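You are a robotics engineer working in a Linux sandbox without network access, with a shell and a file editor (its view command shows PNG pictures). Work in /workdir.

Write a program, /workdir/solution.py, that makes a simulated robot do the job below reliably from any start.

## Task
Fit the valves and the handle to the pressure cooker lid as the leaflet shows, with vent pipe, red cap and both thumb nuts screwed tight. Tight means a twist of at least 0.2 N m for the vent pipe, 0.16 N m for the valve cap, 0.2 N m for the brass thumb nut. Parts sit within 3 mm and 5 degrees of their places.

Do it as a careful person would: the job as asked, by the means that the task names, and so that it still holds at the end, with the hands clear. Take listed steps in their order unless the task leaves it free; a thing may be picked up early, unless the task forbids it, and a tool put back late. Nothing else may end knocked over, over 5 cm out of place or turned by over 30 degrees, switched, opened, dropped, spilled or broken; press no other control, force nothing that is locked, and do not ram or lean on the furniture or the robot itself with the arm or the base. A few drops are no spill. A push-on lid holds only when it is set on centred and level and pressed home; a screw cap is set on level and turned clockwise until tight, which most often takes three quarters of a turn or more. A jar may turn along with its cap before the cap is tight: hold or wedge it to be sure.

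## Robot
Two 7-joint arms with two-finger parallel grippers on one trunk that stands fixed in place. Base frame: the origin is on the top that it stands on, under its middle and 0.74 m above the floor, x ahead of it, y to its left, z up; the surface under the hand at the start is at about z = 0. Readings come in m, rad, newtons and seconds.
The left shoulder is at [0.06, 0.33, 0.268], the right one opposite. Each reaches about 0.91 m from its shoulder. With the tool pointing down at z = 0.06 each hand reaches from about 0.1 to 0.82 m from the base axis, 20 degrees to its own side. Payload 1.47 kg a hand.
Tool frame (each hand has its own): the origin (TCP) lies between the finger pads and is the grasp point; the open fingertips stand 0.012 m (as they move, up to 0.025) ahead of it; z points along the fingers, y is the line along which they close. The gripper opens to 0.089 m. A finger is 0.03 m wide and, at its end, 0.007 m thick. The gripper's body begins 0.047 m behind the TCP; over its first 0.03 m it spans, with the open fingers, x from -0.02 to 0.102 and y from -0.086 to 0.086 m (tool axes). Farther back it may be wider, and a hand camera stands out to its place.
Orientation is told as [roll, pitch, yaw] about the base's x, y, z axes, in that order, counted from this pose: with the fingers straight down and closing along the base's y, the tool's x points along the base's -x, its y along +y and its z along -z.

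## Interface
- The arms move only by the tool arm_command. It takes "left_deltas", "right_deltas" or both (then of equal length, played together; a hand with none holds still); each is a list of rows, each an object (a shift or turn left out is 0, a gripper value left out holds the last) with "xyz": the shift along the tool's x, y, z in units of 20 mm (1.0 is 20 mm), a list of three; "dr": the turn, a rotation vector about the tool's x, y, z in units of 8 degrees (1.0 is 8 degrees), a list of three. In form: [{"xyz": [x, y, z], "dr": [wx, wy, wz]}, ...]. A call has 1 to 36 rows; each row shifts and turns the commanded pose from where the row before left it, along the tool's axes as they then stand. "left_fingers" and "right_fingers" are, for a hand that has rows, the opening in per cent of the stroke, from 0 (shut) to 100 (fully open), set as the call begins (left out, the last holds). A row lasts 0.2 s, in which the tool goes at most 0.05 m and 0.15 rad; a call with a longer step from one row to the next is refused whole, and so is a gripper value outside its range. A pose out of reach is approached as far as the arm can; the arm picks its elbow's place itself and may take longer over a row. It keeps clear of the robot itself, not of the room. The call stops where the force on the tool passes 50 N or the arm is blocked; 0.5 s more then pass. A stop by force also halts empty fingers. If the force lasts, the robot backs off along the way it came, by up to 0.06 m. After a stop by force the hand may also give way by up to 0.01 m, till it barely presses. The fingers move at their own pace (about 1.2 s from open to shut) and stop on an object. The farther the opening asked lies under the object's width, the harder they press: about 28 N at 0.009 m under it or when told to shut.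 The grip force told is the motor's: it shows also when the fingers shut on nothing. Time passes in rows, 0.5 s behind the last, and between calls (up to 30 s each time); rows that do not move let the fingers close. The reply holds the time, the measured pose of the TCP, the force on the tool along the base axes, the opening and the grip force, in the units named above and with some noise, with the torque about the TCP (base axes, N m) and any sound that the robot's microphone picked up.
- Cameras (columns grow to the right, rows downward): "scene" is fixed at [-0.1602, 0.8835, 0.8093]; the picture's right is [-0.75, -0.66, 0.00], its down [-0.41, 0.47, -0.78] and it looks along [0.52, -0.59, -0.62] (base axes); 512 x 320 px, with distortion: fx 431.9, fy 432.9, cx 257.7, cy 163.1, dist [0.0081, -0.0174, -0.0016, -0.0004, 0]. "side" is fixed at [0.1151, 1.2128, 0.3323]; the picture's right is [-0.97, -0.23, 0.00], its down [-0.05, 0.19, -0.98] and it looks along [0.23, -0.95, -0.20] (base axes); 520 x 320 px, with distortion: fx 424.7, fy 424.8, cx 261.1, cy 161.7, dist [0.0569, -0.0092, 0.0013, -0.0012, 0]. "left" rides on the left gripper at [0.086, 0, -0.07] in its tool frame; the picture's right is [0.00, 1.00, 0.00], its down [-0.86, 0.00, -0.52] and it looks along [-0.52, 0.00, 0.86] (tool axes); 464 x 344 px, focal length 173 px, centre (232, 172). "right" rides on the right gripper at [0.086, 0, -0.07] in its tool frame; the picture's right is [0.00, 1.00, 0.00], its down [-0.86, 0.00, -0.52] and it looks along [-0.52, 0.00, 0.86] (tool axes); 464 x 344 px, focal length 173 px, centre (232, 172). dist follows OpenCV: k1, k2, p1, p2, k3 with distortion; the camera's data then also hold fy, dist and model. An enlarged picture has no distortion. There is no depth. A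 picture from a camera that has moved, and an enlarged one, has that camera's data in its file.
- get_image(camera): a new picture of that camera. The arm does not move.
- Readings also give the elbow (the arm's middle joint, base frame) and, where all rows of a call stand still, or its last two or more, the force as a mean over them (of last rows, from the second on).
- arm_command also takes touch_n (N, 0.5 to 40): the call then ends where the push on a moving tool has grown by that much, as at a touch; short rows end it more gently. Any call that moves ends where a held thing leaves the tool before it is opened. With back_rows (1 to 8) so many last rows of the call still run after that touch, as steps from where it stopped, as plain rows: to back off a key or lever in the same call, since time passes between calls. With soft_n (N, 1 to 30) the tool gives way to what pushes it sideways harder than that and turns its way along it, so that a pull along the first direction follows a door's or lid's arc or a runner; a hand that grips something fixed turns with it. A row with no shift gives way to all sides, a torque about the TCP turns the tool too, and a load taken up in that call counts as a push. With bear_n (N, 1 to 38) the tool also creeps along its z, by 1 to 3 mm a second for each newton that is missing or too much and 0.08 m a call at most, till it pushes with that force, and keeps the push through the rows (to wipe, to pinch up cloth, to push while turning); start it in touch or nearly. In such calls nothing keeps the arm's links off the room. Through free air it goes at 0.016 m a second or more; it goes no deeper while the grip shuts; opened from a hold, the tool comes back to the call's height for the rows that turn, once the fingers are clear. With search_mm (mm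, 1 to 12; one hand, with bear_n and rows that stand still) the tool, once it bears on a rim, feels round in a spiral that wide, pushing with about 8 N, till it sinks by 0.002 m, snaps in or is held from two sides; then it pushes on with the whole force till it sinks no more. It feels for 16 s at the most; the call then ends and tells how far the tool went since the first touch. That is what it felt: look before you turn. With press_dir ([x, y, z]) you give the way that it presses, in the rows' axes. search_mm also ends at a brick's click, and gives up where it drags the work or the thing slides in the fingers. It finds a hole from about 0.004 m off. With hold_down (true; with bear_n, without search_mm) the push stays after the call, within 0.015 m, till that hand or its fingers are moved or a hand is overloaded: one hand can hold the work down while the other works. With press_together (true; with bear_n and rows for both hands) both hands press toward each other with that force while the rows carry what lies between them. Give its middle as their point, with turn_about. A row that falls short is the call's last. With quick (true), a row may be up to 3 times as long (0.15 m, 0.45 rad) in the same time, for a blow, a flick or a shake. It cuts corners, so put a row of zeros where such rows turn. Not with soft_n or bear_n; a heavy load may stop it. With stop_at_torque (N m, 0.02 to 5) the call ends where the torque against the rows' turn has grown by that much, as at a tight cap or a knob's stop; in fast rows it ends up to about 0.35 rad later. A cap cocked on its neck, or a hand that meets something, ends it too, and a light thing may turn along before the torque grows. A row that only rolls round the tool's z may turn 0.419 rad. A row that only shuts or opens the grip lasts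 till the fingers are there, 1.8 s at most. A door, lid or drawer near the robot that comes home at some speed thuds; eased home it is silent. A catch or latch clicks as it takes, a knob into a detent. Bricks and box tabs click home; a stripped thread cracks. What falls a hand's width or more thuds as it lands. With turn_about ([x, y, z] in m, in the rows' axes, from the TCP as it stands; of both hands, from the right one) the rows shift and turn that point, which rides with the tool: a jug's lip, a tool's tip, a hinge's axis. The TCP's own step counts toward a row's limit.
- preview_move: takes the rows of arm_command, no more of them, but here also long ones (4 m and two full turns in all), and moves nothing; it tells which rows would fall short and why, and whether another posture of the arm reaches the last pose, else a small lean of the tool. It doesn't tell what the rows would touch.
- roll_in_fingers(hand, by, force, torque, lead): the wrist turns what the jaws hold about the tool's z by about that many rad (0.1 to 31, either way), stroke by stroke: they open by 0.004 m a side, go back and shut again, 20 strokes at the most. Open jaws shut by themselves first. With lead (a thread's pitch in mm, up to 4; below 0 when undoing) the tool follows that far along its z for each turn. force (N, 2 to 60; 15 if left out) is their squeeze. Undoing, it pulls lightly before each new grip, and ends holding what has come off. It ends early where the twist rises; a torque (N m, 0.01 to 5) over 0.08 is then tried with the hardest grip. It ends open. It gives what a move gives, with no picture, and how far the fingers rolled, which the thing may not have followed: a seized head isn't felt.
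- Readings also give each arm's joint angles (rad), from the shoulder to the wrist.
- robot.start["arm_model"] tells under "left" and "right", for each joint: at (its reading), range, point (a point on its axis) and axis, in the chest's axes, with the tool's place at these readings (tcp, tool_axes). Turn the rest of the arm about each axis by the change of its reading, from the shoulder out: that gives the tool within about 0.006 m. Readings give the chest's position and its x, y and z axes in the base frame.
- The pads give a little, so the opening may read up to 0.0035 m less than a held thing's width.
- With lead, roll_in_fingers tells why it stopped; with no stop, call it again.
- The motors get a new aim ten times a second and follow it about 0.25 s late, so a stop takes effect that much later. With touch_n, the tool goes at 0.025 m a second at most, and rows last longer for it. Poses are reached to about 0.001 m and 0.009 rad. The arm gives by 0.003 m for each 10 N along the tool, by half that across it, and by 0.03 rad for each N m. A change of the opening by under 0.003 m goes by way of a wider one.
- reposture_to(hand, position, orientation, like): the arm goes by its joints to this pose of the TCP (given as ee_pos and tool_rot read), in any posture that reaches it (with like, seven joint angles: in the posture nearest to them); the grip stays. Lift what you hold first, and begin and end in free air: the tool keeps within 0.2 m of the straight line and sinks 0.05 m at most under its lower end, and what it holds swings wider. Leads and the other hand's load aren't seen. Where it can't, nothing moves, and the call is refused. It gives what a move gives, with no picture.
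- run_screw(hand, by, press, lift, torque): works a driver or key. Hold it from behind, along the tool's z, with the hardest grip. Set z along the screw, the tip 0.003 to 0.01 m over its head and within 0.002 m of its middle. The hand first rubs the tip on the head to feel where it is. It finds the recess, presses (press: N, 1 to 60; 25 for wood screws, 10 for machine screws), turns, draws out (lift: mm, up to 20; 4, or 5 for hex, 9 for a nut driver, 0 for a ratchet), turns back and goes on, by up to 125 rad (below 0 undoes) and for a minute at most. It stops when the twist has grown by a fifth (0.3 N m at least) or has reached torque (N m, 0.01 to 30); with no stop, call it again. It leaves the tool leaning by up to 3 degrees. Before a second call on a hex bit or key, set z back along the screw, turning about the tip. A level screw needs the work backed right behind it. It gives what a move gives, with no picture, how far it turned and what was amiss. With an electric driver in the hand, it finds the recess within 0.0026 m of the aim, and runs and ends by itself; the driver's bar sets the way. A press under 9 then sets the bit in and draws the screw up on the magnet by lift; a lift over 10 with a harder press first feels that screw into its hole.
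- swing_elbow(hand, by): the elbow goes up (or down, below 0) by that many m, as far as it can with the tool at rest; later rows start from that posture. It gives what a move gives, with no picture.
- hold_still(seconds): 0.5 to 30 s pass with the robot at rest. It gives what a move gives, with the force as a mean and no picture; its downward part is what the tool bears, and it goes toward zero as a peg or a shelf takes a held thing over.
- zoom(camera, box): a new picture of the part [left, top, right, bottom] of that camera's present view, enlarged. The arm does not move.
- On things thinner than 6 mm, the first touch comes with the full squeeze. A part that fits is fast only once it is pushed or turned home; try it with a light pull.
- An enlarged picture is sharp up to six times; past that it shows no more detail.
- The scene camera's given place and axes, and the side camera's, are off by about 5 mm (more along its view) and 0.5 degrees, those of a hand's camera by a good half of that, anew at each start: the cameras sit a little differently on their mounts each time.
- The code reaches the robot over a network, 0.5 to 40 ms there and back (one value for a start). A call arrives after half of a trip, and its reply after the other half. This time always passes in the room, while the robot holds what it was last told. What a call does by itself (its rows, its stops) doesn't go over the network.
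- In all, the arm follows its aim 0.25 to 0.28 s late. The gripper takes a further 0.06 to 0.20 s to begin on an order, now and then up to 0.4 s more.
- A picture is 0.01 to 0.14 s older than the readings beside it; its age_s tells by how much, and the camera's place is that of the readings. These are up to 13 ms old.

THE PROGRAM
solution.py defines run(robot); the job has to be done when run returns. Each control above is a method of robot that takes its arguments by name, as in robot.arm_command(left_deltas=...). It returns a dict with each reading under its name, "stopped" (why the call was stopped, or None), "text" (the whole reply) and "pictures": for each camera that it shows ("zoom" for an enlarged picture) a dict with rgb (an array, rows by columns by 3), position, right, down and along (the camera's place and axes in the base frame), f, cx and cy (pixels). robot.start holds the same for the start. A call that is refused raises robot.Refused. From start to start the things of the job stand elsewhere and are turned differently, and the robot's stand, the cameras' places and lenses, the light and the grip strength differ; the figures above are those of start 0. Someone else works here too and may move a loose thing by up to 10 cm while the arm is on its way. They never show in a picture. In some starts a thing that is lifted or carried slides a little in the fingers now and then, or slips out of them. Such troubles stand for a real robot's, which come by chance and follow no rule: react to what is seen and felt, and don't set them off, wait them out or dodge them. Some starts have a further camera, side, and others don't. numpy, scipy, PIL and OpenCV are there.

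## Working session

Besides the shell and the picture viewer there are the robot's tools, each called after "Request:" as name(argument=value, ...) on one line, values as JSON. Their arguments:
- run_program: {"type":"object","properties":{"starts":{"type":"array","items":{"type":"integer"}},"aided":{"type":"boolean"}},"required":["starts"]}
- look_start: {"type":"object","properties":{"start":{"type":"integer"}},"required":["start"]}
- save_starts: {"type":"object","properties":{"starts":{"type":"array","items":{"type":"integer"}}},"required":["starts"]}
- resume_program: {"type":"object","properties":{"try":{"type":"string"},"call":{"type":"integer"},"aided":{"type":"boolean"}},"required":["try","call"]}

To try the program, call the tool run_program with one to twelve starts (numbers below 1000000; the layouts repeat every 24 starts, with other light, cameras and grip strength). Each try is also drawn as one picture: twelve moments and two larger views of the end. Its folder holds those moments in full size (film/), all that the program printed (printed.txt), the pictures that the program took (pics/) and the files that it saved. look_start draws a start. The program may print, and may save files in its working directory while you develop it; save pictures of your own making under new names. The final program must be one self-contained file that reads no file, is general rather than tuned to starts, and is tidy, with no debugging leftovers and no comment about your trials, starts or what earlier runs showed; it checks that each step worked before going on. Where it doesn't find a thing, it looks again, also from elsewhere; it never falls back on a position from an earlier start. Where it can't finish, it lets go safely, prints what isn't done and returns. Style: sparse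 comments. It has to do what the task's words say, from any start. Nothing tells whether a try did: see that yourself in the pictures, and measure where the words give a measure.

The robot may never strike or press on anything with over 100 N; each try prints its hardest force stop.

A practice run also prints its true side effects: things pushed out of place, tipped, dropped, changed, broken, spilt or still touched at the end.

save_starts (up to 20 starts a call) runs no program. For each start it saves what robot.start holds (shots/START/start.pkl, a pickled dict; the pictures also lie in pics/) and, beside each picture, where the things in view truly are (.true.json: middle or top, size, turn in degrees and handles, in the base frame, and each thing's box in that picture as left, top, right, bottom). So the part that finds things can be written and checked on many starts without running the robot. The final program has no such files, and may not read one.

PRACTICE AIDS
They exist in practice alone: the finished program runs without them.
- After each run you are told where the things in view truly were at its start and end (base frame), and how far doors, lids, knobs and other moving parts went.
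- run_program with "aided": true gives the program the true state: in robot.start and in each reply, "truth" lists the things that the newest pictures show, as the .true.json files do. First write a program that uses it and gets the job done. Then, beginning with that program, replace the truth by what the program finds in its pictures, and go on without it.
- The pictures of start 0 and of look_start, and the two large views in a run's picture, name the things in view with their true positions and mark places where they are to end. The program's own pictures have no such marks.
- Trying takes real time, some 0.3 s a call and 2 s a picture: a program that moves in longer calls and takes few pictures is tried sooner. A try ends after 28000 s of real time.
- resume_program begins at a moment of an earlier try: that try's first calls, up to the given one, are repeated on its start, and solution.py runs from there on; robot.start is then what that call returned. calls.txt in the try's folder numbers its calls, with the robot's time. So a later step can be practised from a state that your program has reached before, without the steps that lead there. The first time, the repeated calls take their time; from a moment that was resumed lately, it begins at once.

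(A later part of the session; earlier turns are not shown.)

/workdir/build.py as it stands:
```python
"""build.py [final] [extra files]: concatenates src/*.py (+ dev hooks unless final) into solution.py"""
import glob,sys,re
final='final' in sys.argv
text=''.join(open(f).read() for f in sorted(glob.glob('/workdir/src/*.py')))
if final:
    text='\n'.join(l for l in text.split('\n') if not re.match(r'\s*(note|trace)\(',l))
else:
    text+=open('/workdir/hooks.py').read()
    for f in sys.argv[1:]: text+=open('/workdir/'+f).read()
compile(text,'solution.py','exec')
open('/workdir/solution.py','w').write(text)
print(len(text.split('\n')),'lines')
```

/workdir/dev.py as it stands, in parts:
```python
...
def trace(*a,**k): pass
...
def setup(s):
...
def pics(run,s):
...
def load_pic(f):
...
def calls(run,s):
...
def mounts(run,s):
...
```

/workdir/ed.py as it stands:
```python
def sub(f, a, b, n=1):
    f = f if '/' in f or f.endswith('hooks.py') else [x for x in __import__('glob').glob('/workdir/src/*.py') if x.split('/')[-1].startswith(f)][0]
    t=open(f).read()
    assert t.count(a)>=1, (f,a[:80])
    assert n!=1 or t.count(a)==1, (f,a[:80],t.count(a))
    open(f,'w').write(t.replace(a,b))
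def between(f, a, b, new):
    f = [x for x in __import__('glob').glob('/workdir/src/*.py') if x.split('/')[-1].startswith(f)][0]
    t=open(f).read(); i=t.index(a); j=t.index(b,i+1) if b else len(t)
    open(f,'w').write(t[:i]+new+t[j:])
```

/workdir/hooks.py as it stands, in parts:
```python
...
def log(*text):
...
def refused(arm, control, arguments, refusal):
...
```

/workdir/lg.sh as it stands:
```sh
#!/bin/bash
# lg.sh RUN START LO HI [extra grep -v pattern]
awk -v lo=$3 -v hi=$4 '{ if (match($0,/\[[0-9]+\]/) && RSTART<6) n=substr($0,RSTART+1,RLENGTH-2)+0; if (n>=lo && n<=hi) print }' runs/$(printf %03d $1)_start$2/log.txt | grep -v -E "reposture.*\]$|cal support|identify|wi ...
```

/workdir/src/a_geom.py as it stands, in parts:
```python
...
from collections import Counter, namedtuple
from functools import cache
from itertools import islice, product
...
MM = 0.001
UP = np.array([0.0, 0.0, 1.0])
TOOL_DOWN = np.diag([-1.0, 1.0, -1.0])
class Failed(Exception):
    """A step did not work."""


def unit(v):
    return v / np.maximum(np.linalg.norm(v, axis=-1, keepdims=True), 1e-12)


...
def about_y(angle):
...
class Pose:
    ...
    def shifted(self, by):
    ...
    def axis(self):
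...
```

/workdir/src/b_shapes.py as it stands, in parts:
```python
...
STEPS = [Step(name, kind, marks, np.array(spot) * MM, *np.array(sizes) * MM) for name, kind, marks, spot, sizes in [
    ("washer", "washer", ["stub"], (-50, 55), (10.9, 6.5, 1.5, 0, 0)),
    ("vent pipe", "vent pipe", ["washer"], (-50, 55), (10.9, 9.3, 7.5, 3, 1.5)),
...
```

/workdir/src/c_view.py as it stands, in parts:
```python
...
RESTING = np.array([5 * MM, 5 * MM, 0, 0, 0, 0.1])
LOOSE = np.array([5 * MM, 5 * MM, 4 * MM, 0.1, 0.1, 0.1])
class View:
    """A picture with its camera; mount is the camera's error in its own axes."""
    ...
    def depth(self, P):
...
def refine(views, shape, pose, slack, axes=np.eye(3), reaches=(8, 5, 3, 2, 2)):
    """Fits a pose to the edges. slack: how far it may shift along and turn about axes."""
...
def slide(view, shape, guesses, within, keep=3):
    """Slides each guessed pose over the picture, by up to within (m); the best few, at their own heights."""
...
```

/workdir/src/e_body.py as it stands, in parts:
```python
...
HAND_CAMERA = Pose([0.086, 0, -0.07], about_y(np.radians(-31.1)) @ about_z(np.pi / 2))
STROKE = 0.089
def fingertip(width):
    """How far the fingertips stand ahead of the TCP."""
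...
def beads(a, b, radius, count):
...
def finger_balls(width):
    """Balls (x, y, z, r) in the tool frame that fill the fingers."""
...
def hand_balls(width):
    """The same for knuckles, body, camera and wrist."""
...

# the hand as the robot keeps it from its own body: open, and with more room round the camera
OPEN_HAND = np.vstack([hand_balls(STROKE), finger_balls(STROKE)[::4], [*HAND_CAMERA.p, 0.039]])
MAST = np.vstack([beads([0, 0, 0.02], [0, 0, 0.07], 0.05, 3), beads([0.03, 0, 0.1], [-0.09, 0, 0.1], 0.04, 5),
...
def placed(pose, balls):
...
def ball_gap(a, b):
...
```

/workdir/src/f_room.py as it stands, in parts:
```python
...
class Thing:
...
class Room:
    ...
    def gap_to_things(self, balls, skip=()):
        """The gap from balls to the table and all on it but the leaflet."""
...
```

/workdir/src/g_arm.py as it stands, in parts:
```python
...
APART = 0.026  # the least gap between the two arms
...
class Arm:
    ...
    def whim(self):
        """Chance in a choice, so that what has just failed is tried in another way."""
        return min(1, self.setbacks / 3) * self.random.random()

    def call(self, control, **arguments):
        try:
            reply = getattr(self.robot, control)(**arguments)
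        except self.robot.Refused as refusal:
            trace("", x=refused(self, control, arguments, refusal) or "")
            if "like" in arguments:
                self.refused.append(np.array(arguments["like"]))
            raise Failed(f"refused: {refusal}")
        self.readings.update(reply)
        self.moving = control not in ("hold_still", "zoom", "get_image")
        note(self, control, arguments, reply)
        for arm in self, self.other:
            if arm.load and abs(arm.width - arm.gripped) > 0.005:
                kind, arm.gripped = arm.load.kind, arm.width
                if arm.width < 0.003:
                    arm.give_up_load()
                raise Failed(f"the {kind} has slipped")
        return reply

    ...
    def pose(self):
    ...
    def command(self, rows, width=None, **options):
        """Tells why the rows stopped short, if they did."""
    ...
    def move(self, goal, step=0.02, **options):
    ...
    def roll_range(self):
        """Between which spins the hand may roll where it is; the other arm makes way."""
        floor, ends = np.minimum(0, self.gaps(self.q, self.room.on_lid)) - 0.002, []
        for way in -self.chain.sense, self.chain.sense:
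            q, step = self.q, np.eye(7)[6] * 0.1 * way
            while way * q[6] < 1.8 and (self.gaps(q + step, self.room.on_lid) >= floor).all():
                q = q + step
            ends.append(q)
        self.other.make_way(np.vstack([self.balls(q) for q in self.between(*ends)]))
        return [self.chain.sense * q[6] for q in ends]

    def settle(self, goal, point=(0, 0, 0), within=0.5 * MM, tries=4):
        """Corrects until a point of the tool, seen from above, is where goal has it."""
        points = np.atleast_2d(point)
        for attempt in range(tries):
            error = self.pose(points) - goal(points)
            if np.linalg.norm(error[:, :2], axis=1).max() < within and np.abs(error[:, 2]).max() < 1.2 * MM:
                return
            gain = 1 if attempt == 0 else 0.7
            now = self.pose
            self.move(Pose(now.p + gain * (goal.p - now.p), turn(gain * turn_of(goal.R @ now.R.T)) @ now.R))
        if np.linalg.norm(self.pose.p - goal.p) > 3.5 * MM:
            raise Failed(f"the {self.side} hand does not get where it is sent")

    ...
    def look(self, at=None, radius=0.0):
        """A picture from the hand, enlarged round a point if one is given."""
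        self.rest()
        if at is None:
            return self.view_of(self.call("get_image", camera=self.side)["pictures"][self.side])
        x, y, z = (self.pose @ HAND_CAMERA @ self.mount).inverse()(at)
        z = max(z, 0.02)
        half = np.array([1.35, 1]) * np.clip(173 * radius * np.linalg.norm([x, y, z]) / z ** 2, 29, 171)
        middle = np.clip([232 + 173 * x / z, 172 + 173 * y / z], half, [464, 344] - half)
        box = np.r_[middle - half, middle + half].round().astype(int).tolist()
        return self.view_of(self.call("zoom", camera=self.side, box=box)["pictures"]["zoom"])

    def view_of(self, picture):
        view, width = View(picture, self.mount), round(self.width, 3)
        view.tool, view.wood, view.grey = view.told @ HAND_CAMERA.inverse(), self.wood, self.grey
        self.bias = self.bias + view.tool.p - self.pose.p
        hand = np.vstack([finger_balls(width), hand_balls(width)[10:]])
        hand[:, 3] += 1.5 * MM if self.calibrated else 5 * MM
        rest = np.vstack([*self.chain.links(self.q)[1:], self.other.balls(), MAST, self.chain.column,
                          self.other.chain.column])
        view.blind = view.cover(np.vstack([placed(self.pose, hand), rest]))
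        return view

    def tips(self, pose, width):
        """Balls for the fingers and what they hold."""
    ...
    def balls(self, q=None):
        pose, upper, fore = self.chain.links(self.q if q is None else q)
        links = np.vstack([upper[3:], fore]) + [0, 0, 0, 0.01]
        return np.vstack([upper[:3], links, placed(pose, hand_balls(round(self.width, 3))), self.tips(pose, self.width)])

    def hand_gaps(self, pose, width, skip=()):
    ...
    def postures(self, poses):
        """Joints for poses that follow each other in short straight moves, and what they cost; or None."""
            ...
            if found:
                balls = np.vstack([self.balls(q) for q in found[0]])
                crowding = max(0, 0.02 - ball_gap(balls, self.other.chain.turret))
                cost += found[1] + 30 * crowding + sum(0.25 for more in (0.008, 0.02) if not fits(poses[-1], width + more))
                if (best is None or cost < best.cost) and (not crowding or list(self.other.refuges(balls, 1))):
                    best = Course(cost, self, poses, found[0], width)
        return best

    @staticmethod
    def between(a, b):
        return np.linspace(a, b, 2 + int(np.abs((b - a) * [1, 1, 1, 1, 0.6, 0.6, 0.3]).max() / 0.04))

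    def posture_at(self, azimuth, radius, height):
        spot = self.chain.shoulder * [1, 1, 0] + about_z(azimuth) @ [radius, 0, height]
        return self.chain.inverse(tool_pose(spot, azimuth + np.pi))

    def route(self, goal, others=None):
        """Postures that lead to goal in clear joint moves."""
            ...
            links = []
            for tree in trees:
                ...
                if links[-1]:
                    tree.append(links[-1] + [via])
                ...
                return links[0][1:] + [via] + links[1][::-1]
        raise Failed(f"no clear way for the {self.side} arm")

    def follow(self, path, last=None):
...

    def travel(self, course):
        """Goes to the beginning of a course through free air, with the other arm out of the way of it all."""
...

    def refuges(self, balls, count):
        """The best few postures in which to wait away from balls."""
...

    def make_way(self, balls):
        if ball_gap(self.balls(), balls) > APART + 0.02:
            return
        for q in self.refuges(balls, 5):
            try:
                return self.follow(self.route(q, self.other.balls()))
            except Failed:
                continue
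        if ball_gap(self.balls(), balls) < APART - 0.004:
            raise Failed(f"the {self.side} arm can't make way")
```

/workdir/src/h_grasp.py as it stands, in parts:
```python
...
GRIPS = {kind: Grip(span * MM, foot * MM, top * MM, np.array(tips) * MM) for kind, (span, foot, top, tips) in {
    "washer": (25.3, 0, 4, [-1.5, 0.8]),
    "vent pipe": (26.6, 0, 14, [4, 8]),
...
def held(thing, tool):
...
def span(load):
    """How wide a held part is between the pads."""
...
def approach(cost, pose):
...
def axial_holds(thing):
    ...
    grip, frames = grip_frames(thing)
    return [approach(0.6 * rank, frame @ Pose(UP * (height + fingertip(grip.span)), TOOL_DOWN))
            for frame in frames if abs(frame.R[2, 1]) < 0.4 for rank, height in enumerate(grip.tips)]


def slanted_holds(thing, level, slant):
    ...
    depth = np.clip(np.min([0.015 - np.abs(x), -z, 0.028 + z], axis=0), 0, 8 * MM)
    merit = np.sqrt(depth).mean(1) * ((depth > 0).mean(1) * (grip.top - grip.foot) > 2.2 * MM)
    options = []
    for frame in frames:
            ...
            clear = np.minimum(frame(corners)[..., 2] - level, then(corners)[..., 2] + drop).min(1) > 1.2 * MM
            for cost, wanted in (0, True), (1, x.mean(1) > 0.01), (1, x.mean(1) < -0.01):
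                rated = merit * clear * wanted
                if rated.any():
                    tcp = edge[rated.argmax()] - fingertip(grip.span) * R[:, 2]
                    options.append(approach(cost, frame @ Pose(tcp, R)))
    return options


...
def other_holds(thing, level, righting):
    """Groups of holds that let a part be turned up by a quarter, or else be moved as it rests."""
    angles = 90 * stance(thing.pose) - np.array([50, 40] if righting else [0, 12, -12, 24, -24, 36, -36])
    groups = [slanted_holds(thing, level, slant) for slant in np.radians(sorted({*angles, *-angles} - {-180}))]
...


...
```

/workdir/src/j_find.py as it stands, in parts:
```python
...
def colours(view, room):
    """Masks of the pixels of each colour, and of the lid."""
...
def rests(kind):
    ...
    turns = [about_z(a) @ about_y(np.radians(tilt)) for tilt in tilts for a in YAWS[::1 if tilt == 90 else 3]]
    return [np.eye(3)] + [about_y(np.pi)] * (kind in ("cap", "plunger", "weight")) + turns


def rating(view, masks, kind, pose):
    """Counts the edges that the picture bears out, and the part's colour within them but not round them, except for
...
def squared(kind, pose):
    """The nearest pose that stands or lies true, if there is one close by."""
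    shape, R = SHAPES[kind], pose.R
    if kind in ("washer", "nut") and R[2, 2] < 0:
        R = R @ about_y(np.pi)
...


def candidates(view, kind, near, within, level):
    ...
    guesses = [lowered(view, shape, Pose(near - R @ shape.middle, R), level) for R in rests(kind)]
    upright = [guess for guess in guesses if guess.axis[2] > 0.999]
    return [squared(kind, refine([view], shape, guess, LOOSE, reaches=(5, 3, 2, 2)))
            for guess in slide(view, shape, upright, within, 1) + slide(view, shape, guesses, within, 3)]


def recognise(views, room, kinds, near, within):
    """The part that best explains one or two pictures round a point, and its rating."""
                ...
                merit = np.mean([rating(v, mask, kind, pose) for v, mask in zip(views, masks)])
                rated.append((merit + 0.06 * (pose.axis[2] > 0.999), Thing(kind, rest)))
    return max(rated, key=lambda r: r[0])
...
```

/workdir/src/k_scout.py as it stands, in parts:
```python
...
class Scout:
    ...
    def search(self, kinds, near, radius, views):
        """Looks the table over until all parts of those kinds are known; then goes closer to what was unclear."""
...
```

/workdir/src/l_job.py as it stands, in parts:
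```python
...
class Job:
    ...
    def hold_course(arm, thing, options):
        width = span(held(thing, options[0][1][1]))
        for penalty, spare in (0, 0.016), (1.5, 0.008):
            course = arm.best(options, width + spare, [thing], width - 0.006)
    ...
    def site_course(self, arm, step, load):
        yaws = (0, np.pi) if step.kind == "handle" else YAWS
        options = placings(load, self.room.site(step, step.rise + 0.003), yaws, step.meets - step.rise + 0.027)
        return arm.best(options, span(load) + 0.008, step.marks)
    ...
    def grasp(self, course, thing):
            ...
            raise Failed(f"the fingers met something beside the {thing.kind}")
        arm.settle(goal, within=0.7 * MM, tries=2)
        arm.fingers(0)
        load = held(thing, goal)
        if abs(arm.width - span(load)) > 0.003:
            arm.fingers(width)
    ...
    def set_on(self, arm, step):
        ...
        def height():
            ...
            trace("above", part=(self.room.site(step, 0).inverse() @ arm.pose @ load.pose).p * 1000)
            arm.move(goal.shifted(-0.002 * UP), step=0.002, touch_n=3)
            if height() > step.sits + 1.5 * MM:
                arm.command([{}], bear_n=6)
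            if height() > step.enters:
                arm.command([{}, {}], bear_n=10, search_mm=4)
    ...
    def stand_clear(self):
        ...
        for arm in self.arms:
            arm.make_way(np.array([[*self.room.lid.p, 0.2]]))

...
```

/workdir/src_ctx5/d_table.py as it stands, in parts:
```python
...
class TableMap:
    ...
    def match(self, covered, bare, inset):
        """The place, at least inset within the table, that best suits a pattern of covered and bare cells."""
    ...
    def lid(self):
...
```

```bash
cd /workdir && cat t.py t2.py | head -70; W=150 ./lg.sh 21 17 255 265 | grep -v "^ truth" | tail -8;  W=150 ./lg.sh 21 12 252 261 | grep -v "^ truth" | tail -6; W=150 ./lg.sh 21 15 457 474 | grep -v "^ truth" | sed 's/stops so far.*//' | tail -14
```

```text
exec(open('/workdir/dev.py').read())
for s in map(int,sys.argv[1:]):
    room,arms=setup(s); job=Job.__new__(Job); job.room,job.arms=room,arms; job.scout=Scout(room,arms)
    for a in arms: a.calibrated=True
    out=[]
    for step in STEPS:
        th=[t for t in room.loose if t.kind==step.kind]
        if not th: continue
        th=th[0]; th.pose=squared(th.kind,th.pose); th.pose.p[2]-=min(0,th.pose.p[2]+th.shape.lowest(th.pose.R)) if th.kind!='washer' else 0
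        t0=time.time()
        try:
            c,place=job.plan(th,step)
            o=view_course(c.arm,th.middle,th.shape.reach,yaw_of(c.poses[1]))
            out.append(f"{step.kind[:4]}:{c.arm.side[0]}{c.cost:.1f}"+(f"/o{o.cost:.1f}" if o else '/NOVIEW')+(f" VIA{place[0][:2]} lean{np.degrees(angle_between(c.poses[1].axis,-UP)):.0f}" if place else '')+(f" {time.time()-t0:.0f}s" if time.time()-t0>3 else ''))
            room.loose.remove(th)
        except Failed as e: out.append(f"{step.kind} FAILED {e}")
        room.on_lid[step.name]=(SHAPES[step.kind],Pose([*step.spot,LID.height+step.rise]))
    print(s,' '.join(out),flush=True)
exec(open('/workdir/dev.py').read())
def mk(s):
    room,arms=setup(s); job=Job.__new__(Job); job.room,job.arms=room,arms; job.scout=Scout(room,arms)
    for a in arms: a.calibrated=True
    for th in room.loose:
        if th.kind in('board','washer'): continue
        th.pose=squared(th.kind,th.pose); th.pose.p[2]-=min(0,th.pose.p[2]+th.shape.lowest(th.pose.R))
    return job,room,arms
if __name__=='__main__':
  for s,k,n in (0,5,0),(3,6,1),(5,1,0),(5,3,0),(16,6,1),(17,2,0),(19,1,0),(19,5,0),(22,3,0),(22,5,0),(23,5,0):
    job,room,arms=mk(s); step=STEPS[k]
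    th=[t for t in room.loose if t.kind==step.kind][n]
    for st in STEPS[:k]: room.on_lid[st.name]=(SHAPES[st.kind],Pose([*st.spot,LID.height+st.rise]))
    print(s,step.name,th.middle,'stance',stance(th.pose),'site',job.site(step).p,'spots',len(room.free_spots(th.middle,th.shape.reach,[th])))
    for a in arms:
        for r in (True,False)[not stance(th.pose):]:
            for sl in slants_for(th.pose,r):
                opts=list(holds(th,room.level(th.middle),[sl]))
                hand=[a.room_for_hand(p[1],opening(th.kind),[th]) for c,p in opts]
                c=job.hold_course(a,th,[sl])
                print('   ',a.side,sl,'opts',len(opts),'hand',np.round(max(hand,default=-1)*1000,1),'course',c and round(c.cost,1),end=';')
        d=job.site_course(a,step,Thing(th.kind,Pose([0,0,0.03],TOOL_DOWN)))
        print(' site',d and round(d.cost,1))
 [256] t=503 r {'touch_n': 5} p=[ 464.06 -350.42 49.18] w=29.2 F=[-0.1, 0.0, 0.8]
 [258] take plunger support=0.72 d=[-0.25 -0.25 0. ] p=[ 458.66 -345.37 6.4 ]
 [259] t=505 r {} p=[ 464.07 -351.13 43.22] w=29.2 F=[-0.2, 0.2, 0.1]
 [260] t=507 r {'touch_n': 4} p=[ 463.17 -350.93 29.52] w=29.2 F=[-0.4, 0.6, 0.7]
 [261] t=508 r {'right_fingers': 0.0} p=[ 463.27 -350.83 29.42] w=12.9 F=[-0.6, 0.4, -0.7]
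 [263] load support=0.74 free=[0 1] d=[-0.03 -0.04 -0.01] tilt=[-0. -0. 0.]
 [264] t=510 r {} p=[ 463.18 -350.06 98.96] w=12.9 F=[0.2, 0.5, -1.1]
 [264] SETBACK why=the left arm can't make way
 [254] t=402 r {} p=[ 91.57 145.54 78.43] w=42.4 F=[0.5, -0.2, -0.3]
 [255] t=404 r {'touch_n': 4} p=[ 92.17 146.44 53.43] w=42.4 F=[0.9, 0.3, 0.0]
 [256] t=405 r {'right_fingers': 0.0} p=[ 92.17 146.54 53.53] w=26.0 F=[0.3, 0.2, -0.2]
 [259] load support=0.82 free=[0 1] d=[ 0.31 -0.2 0.07] tilt=[-0. 0. 0.]
 [260] t=407 r {} p=[ 91.88 146.31 123.22] w=26.0 F=[-0.7, 0.5, -1.2]
 [260] SETBACK why=the left arm can't make way
 [465] inspect merit=0.44 p=[ 1.67 5.83 11.69] tilt=1.78 other=0.44
 [465] inspect 
 [465] SETBACK why=the first thumb nut is not home
 [466] t=807 r reposture {} p=[ 419.98 -171.92 256.18] w=31.9 F=[0.2, 1.0, -0.4] 
 [467] t=808 r hold_stil {} p=[ 420.08 -171.92 256.28] w=31.9 F=[0.7, -0.4, 0.1] 
 [468] lid rim=0.93 support=0.86 p=[ 393.64 -189.41 0. ] yaw=133.61
 [469] t=822 r reposture {} p=[ 450.89 -314.81 139.79] w=31.9 F=[0.5, -0.3, 0.2] 
 [470] t=823 r hold_stil {} p=[ 450.89 -314.51 139.89] w=31.9 F=[1.1, -0.4, 0.0] 
 [472] t=825 r reposture {} p=[ 562.01 -265.39 140.28] w=31.9 F=[0.4, -0.3, -0.8] 
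 [473] t=826 r hold_stil {} p=[ 562.01 -265.29 140.18] w=31.9 F=[0.9, -0.5, -0.8] 
 [474] inspect merit=0.93 p=[0.04 0.15 7.84] tilt=1.51 other=0.53
 [474] inspect 
 [474] align d=[-0.14 -0.07 -0. ] turn=0.0 p=[ 393.5 -189.48 0. ] yaw=133.61
 [474] ===== step=second thumb nut real=1522
```

```bash
cd /workdir && cat > lidmoves.py <<'EOF'
import re,sys,glob,numpy as np
for d in sorted(glob.glob(f'runs/{int(sys.argv[1]):03d}_*')):
    L=open(d+'/log.txt').read().split('\n'); last=None; step=''; out=[]
    for i,l in enumerate(L):
        if '=====' in l: step=l.split('step=')[1][:6]
        m=re.search(r"'oker lid': \(\[(-?\d+), (-?\d+)",l)
        if m:
            p=np.array([int(m[1]),int(m[2])])
            if last is not None and np.linalg.norm(p-last)>2.9:
                c=next(x for x in L[i:] if re.match(r'   \[\d+\]',x)); out.append(f"{step} {(p-last).tolist()} "+re.sub(r' +',' ',c.replace('arm_comma',''))[:150].split(' M=')[0])
            last=p
    print(d[5:]); [print('   ',o) for o in out[:6]]
EOF
python3 lidmoves.py 21
```

```text
021_start0
    second [0, 3]  [794] t=1598 l {'stop_at_torque': 0.12, 'left_fingers': 23.93258426966292} p=[414.54 283.48 69.82] w=25.0 F=[-4.7, -0.7, 2.5]
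    second [-2, -6]  [809] t=1654 l {'stop_at_torque': 0.5, 'left_fingers': 0.0} p=[414.54 280.68 69.72] w=24.7 F=[-4.2, 6.4, 1.7]
021_start1
    handle [-10, 5]  [332] t=539 l {'bear_n': 10, 'search_mm': 4} p=[ 394.57 -212.7 101.8 ] w=26.0 F=[3.2, 5.1, 9.3]
    second [-2, -4]  [469] t=820 r {'bear_n': 10, 'search_mm': 4} p=[ 329.56 -152.77 77.37] w=24.8 F=[-0.6, 5.4, 7.1]
021_start12
    second [0, -10]  [423] t=725 r {'bear_n': 10, 'search_mm': 4} p=[357.24 -92.97 78.46] w=25.0 F=[-1.0, 0.1, 11.1]
021_start15
    handle [-3, -1]  [390] t=638 r {'bear_n': 10, 'search_mm': 4} p=[ 427.69 -156.79 92.35] w=25.9 F=[4.1, 0.2, 6.6]
    first  [-5, -5]  [428] t=714 r {'bear_n': 10, 'search_mm': 4} p=[ 485.24 -223.46 78.43] w=24.6 F=[8.8, 3.5, 4.0]
    first  [-4, -2]  [433] t=723 r {'stop_at_torque': 0.12, 'right_fingers': 23.93258426966292} p=[ 480.19 -226.91 71.95] w=24.6 F=[2.9, -1.1, 0.4]
021_start17
021_start19
021_start22
021_start23
    plunge [-5, 0]  [288] t=560 r {'bear_n': 10, 'search_mm': 4} p=[ 278.8 -248.46 75.28] w=12.8 F=[-7.7, 6.7, 9.6]
021_start3
021_start5
021_start7
    handle [-6, -2]  [287] t=443 r {'bear_n': 10, 'search_mm': 4} p=[ 328.83 -131.51 93.48] w=26.1 F=[6.6, -0.1, 7.2]
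021_start9
    washer [-3, -4]  [91] t=138 r {'bear_n': 10, 'search_mm': 4} p=[ 403.22 -226.68 60.87] w=24.1 F=[1.0, -2.7, 10.9]
```

```bash
cd /workdir && grep -c "search_mm" runs/021_*/log.txt | tr '\n' ' '; echo; grep -c " above " runs/021_*/log.txt | tr '\n' ' '; echo; W=150 ./lg.sh 21 12 408 426 | cut -c1-150;  W=150 ./lg.sh 21 15 422 431 | sed 's/stops so far.*N//' | cut -c1-150
```

```text
runs/021_start0/log.txt:6 runs/021_start1/log.txt:6 runs/021_start12/log.txt:1 runs/021_start15/log.txt:3 runs/021_start17/log.txt:1 runs/021_start19/log.txt:1 runs/021_start22/log.txt:2 runs/021_start23/log.txt:2 runs/021_start3/log.txt:3 runs/021_start5/log.txt:0 runs/021_start7/log.txt:5 runs/021_start9/log.txt:1 
runs/021_start0/log.txt:9 runs/021_start1/log.txt:9 runs/021_start12/log.txt:8 runs/021_start15/log.txt:7 runs/021_start17/log.txt:9 runs/021_start19/log.txt:6 runs/021_start22/log.txt:8 runs/021_start23/log.txt:8 runs/021_start3/log.txt:8 runs/021_start5/log.txt:6 runs/021_start7/log.txt:6 runs/021_start9/log.txt:2 
 [409] take nut support=0.77 d=[-0.06 -0.19 0. ] p=[293.17 83.39 7.45]
 [410] t=696 r {} p=[292.91 83.64 42.7 ] w=41.1 F=[-0.3, 0.8, 0.1]
 [411] t=697 r {'touch_n': 4} p=[293.91 83.34 29.3 ] w=41.1 F=[0.1, -0.4, 0.0]
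 [412] t=698 r {} p=[292.91 82.84 30.6 ] w=41.1 F=[0.7, -0.2, 0.1]
 [413] t=699 r {'right_fingers': 0.0} p=[292.71 82.64 30.3 ] w=25.0 F=[-0.4, -0.9, -0.5]
 [415] load support=0.66 free=[0 1] d=[-0.67 -0.23 0. ] tilt=[ 0. -0. -0.]
 truth {'humb nut': ([294, 84, 78], 0)}
 [416] t=702 r {} p=[292.97 82.93 99.86] w=25.0 F=[-0.4, 0.4, -1.0]
 truth {'humb nut': ([361, -85, 98], 0)}
 truth {'humb nut': ([361, -84, 98], 0)}
 [419] mark stud 2 support=0.95 d=[-0.63 1.24 0. ]
 [419] align d=[-0.63 1.24 0. ] turn=0.0 p=[ 392.73 -168.5 0. ] yaw=133.39
 [419] load support=0.67 free=[0 1] d=[ 0.02 0.2 -0. ] tilt=[-0. -0. -0.]
 [419] load support=0.73 free=[0 1 2 4] d=[-1.72 0.08 1.45] tilt=[ 0. -2.08 0. ]
 truth {'humb nut': ([360, -82, 70], 0)}
 [420] t=706 r {} p=[359.24 -82.47 92.46] w=25.0 F=[0.9, 0.9, -1.1]
 [420] above part=[-0. -0.12 25.65]
 truth {'humb nut': ([360, -83, 66], 0)}
 [421] t=708 r {'touch_n': 3} p=[358.74 -82.87 88.36] w=25.0 F=[-0.9, 0.1, -0.4] STOP4 touch
 [421] height part=[ 0.05 0.51 21.55]
 truth {'humb nut': ([360, -83, 64], 0)}
 [422] t=708 r {'bear_n': 6} p=[358.84 -82.87 85.76] w=25.0 F=[-0.7, -0.3, -1.3]
 [422] height part=[-0.06 0.48 18.95]
 truth {'oker lid': ([393, -179, 30], 0), 'e washer': ([389, -253, 38], 0), ' plunger': ([319, -180, 50], 0), 'd handle': ([418, -154, 61], 0), 'ent p
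 [423] t=725 r {'bear_n': 10, 'search_mm': 4} p=[357.24 -92.97 78.46] w=25.0 F=[-1.0, 0.1, 11.1] the right tool went since the first touch: [-0.0, -0.
 [425] load support=0.71 free=[1 2 4] d=[ 0. 0.03 -1.31] tilt=[-0. -0.83 -0. ]
 [425] height part=[-6.14 8.07 12.94]
 [425] align d=[ -1.64 -10. 0. ] turn=0.0 p=[ 391.09 -178.51 0. ] yaw=133.39
 [426] t=728 r {'stop_at_torque': 0.12, 'right_fingers': 23.9} p=[357.84 -92.28 76.72] w=25.0 F=[3.3, 2.1, 7.2]
 truth {'humb nut': ([358, -93, 58], 0)}
 [422] t=692 r reposture {} p=[ 493.39 -212.31 119.68] w=24.6 F=[0.1, 0.1, -0.7] 
 [423] t=693 r hold_stil {} p=[ 493.29 -212.21 119.58] w=24.6 F=[0.4, 0.2, -0.5] 
 [424] mark stud 1 support=0.98 d=[-0.8 -2.39 0. ]
 [424] align d=[-0.8 -2.39 0. ] turn=0.0 p=[ 404.09 -185.51 0. ] yaw=138.83
 [424] load support=0.67 free=[0 1] d=[0.13 0.09 0. ] tilt=[-0. 0. 0.]
 [424] load support=0.71 free=[0 1 2 4] d=[-2.96 0.08 2.54] tilt=[ 0. -5.16 0. ]
 truth {'humb nut': ([491, -216, 71], 0)}
 [425] t=694 r {} p=[ 491.74 -215.76 93.23] w=24.6 F=[0.7, -0.2, -0.5] 
 [425] above part=[ 0.01 0.38 26.88]
 truth {'humb nut': ([492, -216, 66], 0)}
 [426] t=695 r {'touch_n': 3} p=[ 492.44 -215.76 88.63] w=24.6 F=[-0.7, 0.6, -0.7]  STOP4 touch
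 [426] height part=[-0.52 -0.08 22.28]
 truth {'humb nut': ([492, -216, 64], 0)}
 [427] t=696 r {'bear_n': 6} p=[ 492.14 -215.86 86.03] w=24.6 F=[0.0, 0.1, -0.7] 
 [427] height part=[-0.36 0.2 19.68]
 truth {'oker lid': ([399, -188, 30], 0), 'e washer': ([396, -262, 38], 0), ' plunger': ([326, -192, 50], 0), 'd handle': ([424, -162, 61], 0), 'ent p
 [428] t=714 r {'bear_n': 10, 'search_mm': 4} p=[ 485.24 -223.46 78.43] w=24.6 F=[8.8, 3.5, 4.0] the right tool went since the first touch: [-0.0, -0.
 [429] t=715 r hold_stil {} p=[ 485.24 -223.46 78.43] w=24.6 F=[9.8, 2.8, 4.2] 
 [430] load support=0.77 free=[1 2 4] d=[-0. 0.03 -0.95] tilt=[-0. -0.5 -0. ]
 [430] height part=[-0.4 9.9 13.06]
 [430] align d=[-6.21 -7.71 0. ] turn=0.0 p=[ 397.87 -193.22 0. ] yaw=138.83
 truth {' plunger': ([325, -192, 50], 0)}
 [431] t=717 r {'stop_at_torque': 0.12, 'right_fingers': 23.9} p=[ 484.99 -223.01 77.85] w=24.6 F=[8.5, 3.2, 4.2] 
 truth {'oker lid': ([398, -187, 30], 0), 'e washer': ([395, -261, 38], 0), 'd handle': ([423, -162, 61], 0), 'ent pipe': ([395, -262, 59], 0), 'alve 
```

```bash
cd /workdir && cat > sets.py <<'EOF'
import re,sys,glob,numpy as np
for d in sorted(glob.glob(f'runs/{int(sys.argv[1]):03d}_*')):
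    L=open(d+'/log.txt').read().split('\n'); step=''; cur=None; out=[]
    for l in L:
        if '=====' in l: step=l.split('step=')[1][:6]
        m=re.match(r' \[(\d+)\] (above|height) part=\[(.*)\]',l)
        if m:
            p=np.array(m[3].split(),float)
            if m[2]=='above': cur=[f'{step}[{m[1]}]']; out.append(cur)
            else: cur.append(f'{p[2]:.0f}'+(f'({p[0]:.1f},{p[1]:.1f})' if cur[-1]=='S' else ''))
        if 'search_mm' in l: cur.append('S')
    print(d[9:],' | '.join(' '.join(o) for o in out if 'S' in o))
EOF
python3 sets.py 21
```

```text
start0 washer[122] 11 10 S -0(0.5,0.0) | vent p[192] 10 10 S 8(-0.3,-0.2) | plunge[246] 11 9 S 1(-4.5,1.2) | cap re[316] 13 13 S 5(-1.6,1.7) | second[581] 18 18 S 2(0.6,0.1) | second[749] 18 18 S 3(0.9,0.4)
start1 vent p[147] 10 10 S 9(0.6,-0.5) | cap re[238] 13 13 S 6(0.3,1.2) | handle[311] 24 24 S 19(-1.7,0.5) | handle[329] 24 22 S 3(10.8,5.3) | first [375] 23 20 S 14(-0.3,-0.7) | second[466] 23 21 S 13(0.8,6.2)
start12 second[420] 22 19 S 13(-6.1,8.1)
start15 handle[367] 24 23 S 14(-1.0,-0.2) | handle[387] 24 22 S -0(1.5,2.0) | first [425] 22 20 S 13(-0.4,9.9)
start17 first [654] 21 21 S 17(-1.4,-0.2)
start19 cap re[244] 13 13 S 5(-0.5,1.0)
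start22 cap re[324] 13 13 S 6(-0.8,1.3) | first [462] 22 20 S 14(0.8,-2.7)
start23 plunge[285] 12 9 S 3(2.7,3.7) | handle[383] 24 24 S 2(-3.0,-0.8)
start3 cap re[280] 13 13 S 6(-0.0,0.6) | handle[337] 24 21 S 2(-1.9,0.3) | second[500] 24 21 S 11(-0.5,0.5)
start5 
start7 washer[87] 9 7 S 1(2.4,1.1) | plunge[179] 13 10 S 2(0.3,-0.2) | cap re[218] 13 13 S 5(-0.8,1.8) | handle[284] 22 20 S 2(2.5,7.8) | first [359] 24 23 S 14(1.1,-0.4)
start9 washer[88] 9 7 S 1(-0.4,7.4)
```

```bash
cd /workdir && cat > t10.py <<'EOF'
from dev import *
import re
rows=[]
for d in sorted(glob.glob('runs/021_*')):
    run,s=map(int,re.findall(r'\d+',d)); C=calls(run,s)
    for n,(k,side,ctl,arg,r) in C.items():
        if ctl=='reposture_to' and n>1:
            q0=np.array(C[n-1][4][side+'_joint angles']); q1=np.array(r[side+'_joint angles'])
            rows.append((round(np.abs(q1-q0).max(),2),s,n,round(np.abs(q1-arg['like']).max(),2),round(r['t']-C[n-1][4]['t'])))
print(len(rows),sorted(rows)[-12:]); print(sorted(rows,key=lambda r:r[3])[-6:])
EOF
python3 t10.py | sed 's/np.float64//g'
```

```text
1827 [((4.44), 19, 446, (0.06), 7), ((4.46), 5, 563, (0.04), 6), ((4.47), 1, 264, (0.01), 6), ((4.47), 19, 98, (0.06), 6), ((4.48), 9, 268, (0.03), 8), ((4.57), 19, 465, (0.04), 6), ((4.71), 9, 247, (0.04), 8), ((4.8), 19, 407, (0.0), 7), ((4.81), 19, 323, (0.0), 7), ((4.81), 19, 427, (0.02), 7), ((4.81), 19, 484, (0.0), 7), ((4.9), 22, 278, (0.04), 12)]
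[((0.38), 5, 194, (0.31), 2), ((0.4), 19, 106, (0.36), 1), ((0.31), 15, 421, (0.37), 2), ((0.0), 1, 432, (0.41), 1), ((0.39), 19, 219, (0.5), 2), ((1.24), 17, 616, (0.72), 5)]
```

```bash
cd /workdir && cp -r src src_ctx6 && python3 - <<'EOF'
from ed import *
sub('a','''    """A step did not work."""
''','''    """A step did not work."""


class Blocked(Failed):
    """An arm has found no way."""
''')
sub('e','''# the hand as the robot keeps it from its own body: open, and with more room round the camera
OPEN_HAND = np.vstack([hand_balls(STROKE), finger_balls(STROKE)[::4], [*HAND_CAMERA.p, 0.039]])''',
'''# the hand as the robot keeps it from its own body: open, and with more room round the palm and the camera
PALM = np.array([0, 0, -0.06, 0.077])
OPEN_HAND = np.vstack([hand_balls(STROKE), finger_balls(STROKE)[::4], PALM, [*HAND_CAMERA.p, 0.039]])''')
sub('g','return min(1, self.setbacks / 3) * self.random.random()','return min(2, self.setbacks / 2) * self.random.random()')
sub('g','''            if "like" in arguments:
                self.refused.append(np.array(arguments["like"]))
            raise Failed(f"refused: {refusal}")''','''            if "like" in arguments:
                self.refused += [np.array(arguments["like"]), (self.q + arguments["like"]) / 2]
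            raise Blocked(f"refused: {refusal}")''')
sub('g','''            raise Failed(f"the {self.side} hand does not get where it is sent")''','''            self.refused.append(self.q)
            raise Failed(f"the {self.side} hand does not get where it is sent")''')
sub('g','''        return self.view_of(self.call("zoom", camera=self.side, box=box)["pictures"]["zoom"])

    def view_of(self, picture):''','''        return self.view_of(self.call("zoom", camera=self.side, box=box)["pictures"]["zoom"], at)

    def view_of(self, picture, at=None):''')
sub('g','''                          self.other.chain.column])
        view.blind''','''                          self.other.chain.column])
        if at is not None:
            rest = rest[(view.depth(rest[:, :3]) < view.depth(at)) & (rest[:, 2] > 0)]
        view.blind''')
sub('g','''        links = np.vstack([upper[3:], fore]) + [0, 0, 0, 0.01]
        return np.vstack([upper[:3], links, placed(pose, hand_balls(round(self.width, 3))), self.tips(pose, self.width)])''',
'''        links = np.vstack([upper[3:], fore]) + [0, 0, 0, 0.01]
        hand = np.vstack([hand_balls(round(self.width, 3)), PALM - [0, 0, 0, 0.022]])
        return np.vstack([upper[:3], links, placed(pose, hand), self.tips(pose, self.width)])''')
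sub('g','raise Failed(f"no clear way for the {self.side} arm")','raise Blocked(f"no clear way for the {self.side} arm")')
between('g','    def travel(self, course):','    def refuges(','''    def advance(self, course):
        """Goes to the beginning of a course through free air, with the other arm out of the way of it all."""
        path = self.route(course.postures[0])
        swept = [q for a, b in zip([self.q] + path, path) for q in self.between(a, b)[::2]]
        if not self.other.make_way(np.vstack([self.balls(q) for q in swept + course.postures])):
            self.claim(course.postures)
            path = self.route(course.postures[0], self.other.balls())
        self.follow(path, course.poses[0])

    def travel(self, course):
        """The same; if the arms stand in each other's way, both draw back first."""
        try:
            self.advance(course)
        except Blocked:
            trace("BLOCKED")
            for arm in self, self.other:
                arm.make_way(np.vstack([arm.other.balls(), arm.other.chain.turret]) + [0, 0, 0, 0.07])
            self.advance(course)

    def claim(self, postures):
        if not self.other.make_way(np.vstack([self.balls(q) for q in postures])):
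            raise Blocked(f"the {self.other.side} arm can't make way")

''')
between('g','    def make_way(self, balls):',None,'''    def make_way(self, balls):
        """Moves away from balls if need be; tells whether the arm is clear of them."""
        if ball_gap(self.balls(), balls) > APART + 0.02:
            return True
        for q in self.refuges(np.vstack([balls, self.other.balls()]), 5):
            with suppress(Blocked):
                self.follow(self.route(q, self.other.balls()))
                break
        return ball_gap(self.balls(), balls) > APART - 0.004
''')
sub('g','self.other.make_way(np.vstack([self.balls(q) for q in self.between(*ends)]))','self.claim(self.between(*ends))')
sub('a','from functools import cache','from contextlib import suppress\nfrom functools import cache')
sub('h','"washer": (25.3, 0, 4, [-1.5, 0.8])','"washer": (25.3, 0, 4, [-3, -1.5, 0.8])')
sub('h','''    return [approach(0.6 * rank, frame @ Pose(UP * (height + fingertip(grip.span)), TOOL_DOWN))
            for frame in frames if abs(frame.R[2, 1]) < 0.4 for rank, height in enumerate(grip.tips)]''',
'''    return [approach(0.6 * rank ** 2, frame @ Pose(UP * (height + fingertip(grip.span)), TOOL_DOWN))
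            for frame in frames if abs(frame.R[2, 1]) < 0.4 for rank, height in enumerate(grip.tips)]''')
sub('h','''    merit = np.sqrt(depth).mean(1) * ((depth > 0).mean(1) * (grip.top - grip.foot) > 2.2 * MM)
''','''    aside = x.mean(1)
    merit = np.sqrt(depth).mean(1) * ((depth > 0).mean(1) * (grip.top - grip.foot) > 2.2 * MM) * (1 - 10 * abs(aside))
''')
sub('h','''            for cost, wanted in (0, True), (1, x.mean(1) > 0.01), (1, x.mean(1) < -0.01):
                rated = merit * clear * wanted
                if rated.any():
                    tcp = edge[rated.argmax()] - fingertip(grip.span) * R[:, 2]
                    options.append(approach(cost, frame @ Pose(tcp, R)))''','''            for least in np.array([0, 5, -5, 10, -10]) * MM:
                rated = merit * clear * (aside * least >= least ** 2)
                if rated.any():
                    tcp = edge[rated.argmax()] - fingertip(grip.span) * R[:, 2]
                    options.append(approach(150 * abs(least), frame @ Pose(tcp, R)))''')
sub('h','[0, 12, -12, 24, -24, 36, -36]','[0, 12, -12, 24, -24, 36, -36, 48, -48]')
sub('j','''    if kind in ("washer", "nut") and R[2, 2] < 0:''','''    if kind == "washer" and R[2, 2] < 0:''')
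sub('j','''[about_y(np.pi)] * (kind in ("cap", "plunger", "weight"))''','''[about_y(np.pi)] * (kind not in ("washer", "vent pipe"))''')
between('l','    @staticmethod\n    def hold_course','        for penalty','''    def hold_course(self, arm, thing, options):
        def hidden(tool):
            return self.room.gap_to_things(beads(thing.middle, tool(HAND_CAMERA.p) + 0.02 * UP, 0, 12)[2:], [thing]) < 0.004

        width = span(held(thing, options[0][1][1]))
        options = [(cost + 2 * hidden(poses[1]), poses) for cost, poses in options]
''')
sub('l','''        arm.settle(goal, within=0.7 * MM, tries=2)
''','''        arm.settle(goal, within=0.7 * MM, tries=2)
        if thing.kind == "washer" and self.room.gap_to_things(arm.tips(goal, span(held(thing, goal))), [thing]) < 2 * MM:
            arm.move(goal.shifted(-0.004 * UP), step=0.001, touch_n=2)
''')
sub('l','''            arm.move(goal.shifted(-0.002 * UP), step=0.002, touch_n=3)
            if height() > step.sits + 1.5 * MM:
                arm.command([{}], bear_n=6)
''','''            for push in 3, 5, 7:
                if height() > step.sits + 1.5 * MM:
                    arm.move(goal.shifted(-0.002 * UP), step=0.002, touch_n=push)
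''')
sub('l','''            arm.make_way(np.array([[*self.room.lid.p, 0.2]]))''','''            arm.make_way(np.array([[*self.room.lid.p, 0.17]]))''')
EOF
python3 build.py; python3 chk.py; grep -n "Failed" src/g_arm.py
```

```text
2201 lines
undefined set()
unused set()
attrs? {'Refused', 'meets', 'pitch', 'format_exc', 'time', 'sits', 'fun', '_replace', 'enters', 'flush'}
long [434, 887, 1043, 1163, 1536, 1842, 1923, 2139, 2150, 2154, 2162, 2163, 2165, 2170, 2187]
49:                raise Failed(f"the {kind} has slipped")
97:            raise Failed(stopped)
123:            raise Failed(f"the {self.side} hand does not get where it is sent")
323:                    raise Failed(reply["stopped"])
```

```bash
cd /workdir && python3 - <<'EOF'
from ed import *
sub('h','[-3, -1.5, 0.8]','[-2.5, -1.2, 0.8]')
sub('l','step.rise + 0.003), yaws','step.rise + 0.004), yaws')
sub('b','(10.9, 6.5, 1.5, 0, 0)','(10.9, 6.5, 2.5, 0, 0)')
EOF
cat > t11.py <<'EOF'
from dev import *
import re
from multiprocessing import Pool
def job(s):
    L=open(f'runs/021_start{s}/log.txt').read(); P=pics(21,s); M=mounts(21,s); C=calls(21,s); room,arms=setup(s); A={a.side:a for a in arms}; out=[]
    room.loose=[t for t in room.loose if t.kind=='board']
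    for m in re.finditer(r'\[(\d+)\] examine nut merit=([\d.]+).*views=2(?s:.*?)take nut support=([\d.]+).*? p=\[(.*?)\]',L):
        n=int(m[1]); ks=[k for k in P if k<=n][-2:]; side=C[n][1]
        if side not in M or float(m[2])<0.8 or len(out)>3: continue
        V=[View(load_pic(P[k]),M[side]) for k in ks]
        for v in V: v.wood,v.grey=A[side].wood,A[side].grey
        near=np.array(m[4].split(),float)/1000
        merit,th=recognise(V,room,['nut'],near,0.02); S=th.shape
        R=th.pose.R@about_y(np.pi); fl=refine(V,S,Pose(th.middle-R@S.middle,R),RESTING)
        masks=[colours(v,room)[0] for v in V]
        r=lambda p:np.mean([rating(v,k,'nut',p) for v,k in zip(V,masks)])
        out.append(f'{s}[{n}] old={m[2]} new={merit:.2f} z={th.pose.axis[2]:.1f} rest={r(th.pose):.2f} flipped={r(fl):.2f}')
    return out
for o in Pool(2).map(job,(0,17,22,1,3,12,5,15,19,7,23)): print(' | '.join(o))
EOF
time python3 t11.py
```

```text
0[407] old=1.09 new=1.15 z=1.0 rest=1.08 flipped=0.59 | 0[429] old=1.11 new=1.19 z=1.0 rest=1.09 flipped=0.65 | 0[496] old=1.08 new=1.13 z=1.0 rest=1.07 flipped=0.59 | 0[524] old=1.13 new=1.18 z=1.0 rest=1.11 flipped=0.61
17[602] old=1.17 new=1.20 z=1.0 rest=1.10 flipped=0.59 | 17[633] old=1.08 new=1.05 z=1.0 rest=1.00 flipped=0.60 | 17[705] old=1.13 new=1.15 z=1.0 rest=1.07 flipped=0.61
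22[412] old=1.11 new=1.14 z=1.0 rest=1.06 flipped=0.63 | 22[443] old=1.21 new=1.24 z=1.0 rest=1.05 flipped=0.65 | 22[507] old=1.19 new=1.24 z=1.0 rest=1.18 flipped=0.64
1[354] old=1.23 new=1.23 z=1.0 rest=1.18 flipped=0.65 | 1[418] old=1.18 new=1.18 z=1.0 rest=1.11 flipped=0.64 | 1[449] old=1.12 new=1.17 z=1.0 rest=1.12 flipped=0.62
3[359] old=1.13 new=1.15 z=1.0 rest=1.03 flipped=0.69 | 3[391] old=1.11 new=1.15 z=1.0 rest=1.05 flipped=0.66 | 3[420] old=1.14 new=1.17 z=1.0 rest=1.11 flipped=0.66 | 3[481] old=1.05 new=1.12 z=1.0 rest=0.97 flipped=0.65
12[333] old=1.19 new=1.22 z=1.0 rest=1.16 flipped=0.66 | 12[404] old=1.12 new=1.13 z=1.0 rest=1.07 flipped=0.61
5[395] old=1.14 new=1.17 z=1.0 rest=1.10 flipped=0.61 | 5[454] old=1.12 new=1.19 z=1.0 rest=1.05 flipped=0.57 | 5[479] old=1.14 new=1.18 z=1.0 rest=1.10 flipped=0.59 | 5[498] old=1.11 new=1.16 z=1.0 rest=1.02 flipped=0.60
15[407] old=1.19 new=1.23 z=1.0 rest=1.14 flipped=0.64 | 15[484] old=1.18 new=1.19 z=1.0 rest=1.15 flipped=0.68 | 15[516] old=1.12 new=1.13 z=1.0 rest=1.04 flipped=0.66 | 15[567] old=1.19 new=1.19 z=1.0 rest=1.13 flipped=0.68
19[325] old=1.16 new=1.20 z=1.0 rest=1.12 flipped=0.67 | 19[345] old=1.2 new=1.21 z=1.0 rest=0.99 flipped=0.70 | 19[409] old=1.14 new=1.20 z=1.0 rest=1.15 flipped=0.67 | 19[429] old=1.16 new=1.20 z=1.0 rest=1.13 flipped=0.67
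7[309] old=1.13 new=1.13 z=1.0 rest=1.07 flipped=0.65 | 7[338] old=1.1 new=1.18 z=1.0 rest=1.11 flipped=0.62 | 7[410] old=1.16 new=1.19 z=1.0 rest=1.11 flipped=0.63 | 7[440] old=1.09 new=1.10 z=1.0 rest=1.04 flipped=0.63
23[407] old=1.2 new=1.23 z=1.0 rest=1.13 flipped=0.67 | 23[452] old=1.17 new=1.20 z=1.0 rest=1.13 flipped=0.59 | 23[521] old=1.12 new=1.17 z=1.0 rest=1.12 flipped=0.62 | 23[574] old=1.12 new=1.19 z=1.0 rest=1.11 flipped=0.61
real	0m36.372s
user	1m8.644s
sys	0m0.720s
```

```bash
cd /workdir && python3 - <<'EOF'
from ed import *
sub('j','''                rated.append((merit + 0.06 * (pose.axis[2] > 0.999), Thing(kind, rest)))''','''                boss_up = kind == "nut" and pose.axis[2] < -0.99  # an upright nut's outline would fit that as well
                rated.append((merit + 0.06 * (pose.axis[2] > 0.999) + 0.18 * boss_up, Thing(kind, rest)))''')
sub('j','''    upright = [guess for guess in guesses if guess.axis[2] > 0.999]
    return [squared(kind, refine([view], shape, guess, LOOSE, reaches=(5, 3, 2, 2)))
            for guess in slide(view, shape, upright, within, 1) + slide(view, shape, guesses, within, 3)]''','''    found = slide(view, shape, guesses, within, 3)
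    for way in 1, -1:
        plumb = [guess for guess in guesses if way * guess.axis[2] > 0.999]
        found += slide(view, shape, plumb, within, 1) if plumb else []
    return [squared(kind, refine([view], shape, guess, LOOSE, reaches=(5, 3, 2, 2))) for guess in found]''')
t=open('t11.py').read().replace('len(out)>3','(len(out)>3 and s!=0)').replace(" rest={r(th.pose):.2f} flipped={r(fl):.2f}","").replace("old={m[2]} new=","")
open('t11.py','w').write(t)
EOF
python3 t11.py
```

```text
0[407] 1.15 z=1.0 | 0[429] 1.19 z=1.0 | 0[496] 1.13 z=1.0 | 0[524] 1.18 z=1.0 | 0[557] 1.36 z=-1.0 | 0[691] 1.26 z=-1.0 | 0[724] 1.27 z=-1.0 | 0[862] 1.27 z=-1.0
17[602] 1.20 z=1.0 | 17[633] 1.05 z=1.0 | 17[705] 1.15 z=1.0
22[412] 1.14 z=1.0 | 22[443] 1.24 z=1.0 | 22[507] 1.24 z=1.0
1[354] 1.23 z=1.0 | 1[418] 1.18 z=1.0 | 1[449] 1.17 z=1.0
3[359] 1.15 z=1.0 | 3[391] 1.15 z=1.0 | 3[420] 1.17 z=1.0 | 3[481] 1.12 z=1.0
12[333] 1.22 z=1.0 | 12[404] 1.13 z=1.0
5[395] 1.17 z=1.0 | 5[454] 1.19 z=1.0 | 5[479] 1.18 z=1.0 | 5[498] 1.16 z=1.0
15[407] 1.23 z=1.0 | 15[484] 1.19 z=1.0 | 15[516] 1.13 z=1.0 | 15[567] 1.19 z=1.0
19[325] 1.20 z=1.0 | 19[345] 1.21 z=1.0 | 19[409] 1.20 z=1.0 | 19[429] 1.20 z=1.0
7[309] 1.13 z=1.0 | 7[338] 1.18 z=1.0 | 7[410] 1.19 z=1.0 | 7[440] 1.10 z=1.0
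23[407] 1.23 z=1.0 | 23[452] 1.20 z=1.0 | 23[521] 1.17 z=1.0 | 23[574] 1.19 z=1.0
```

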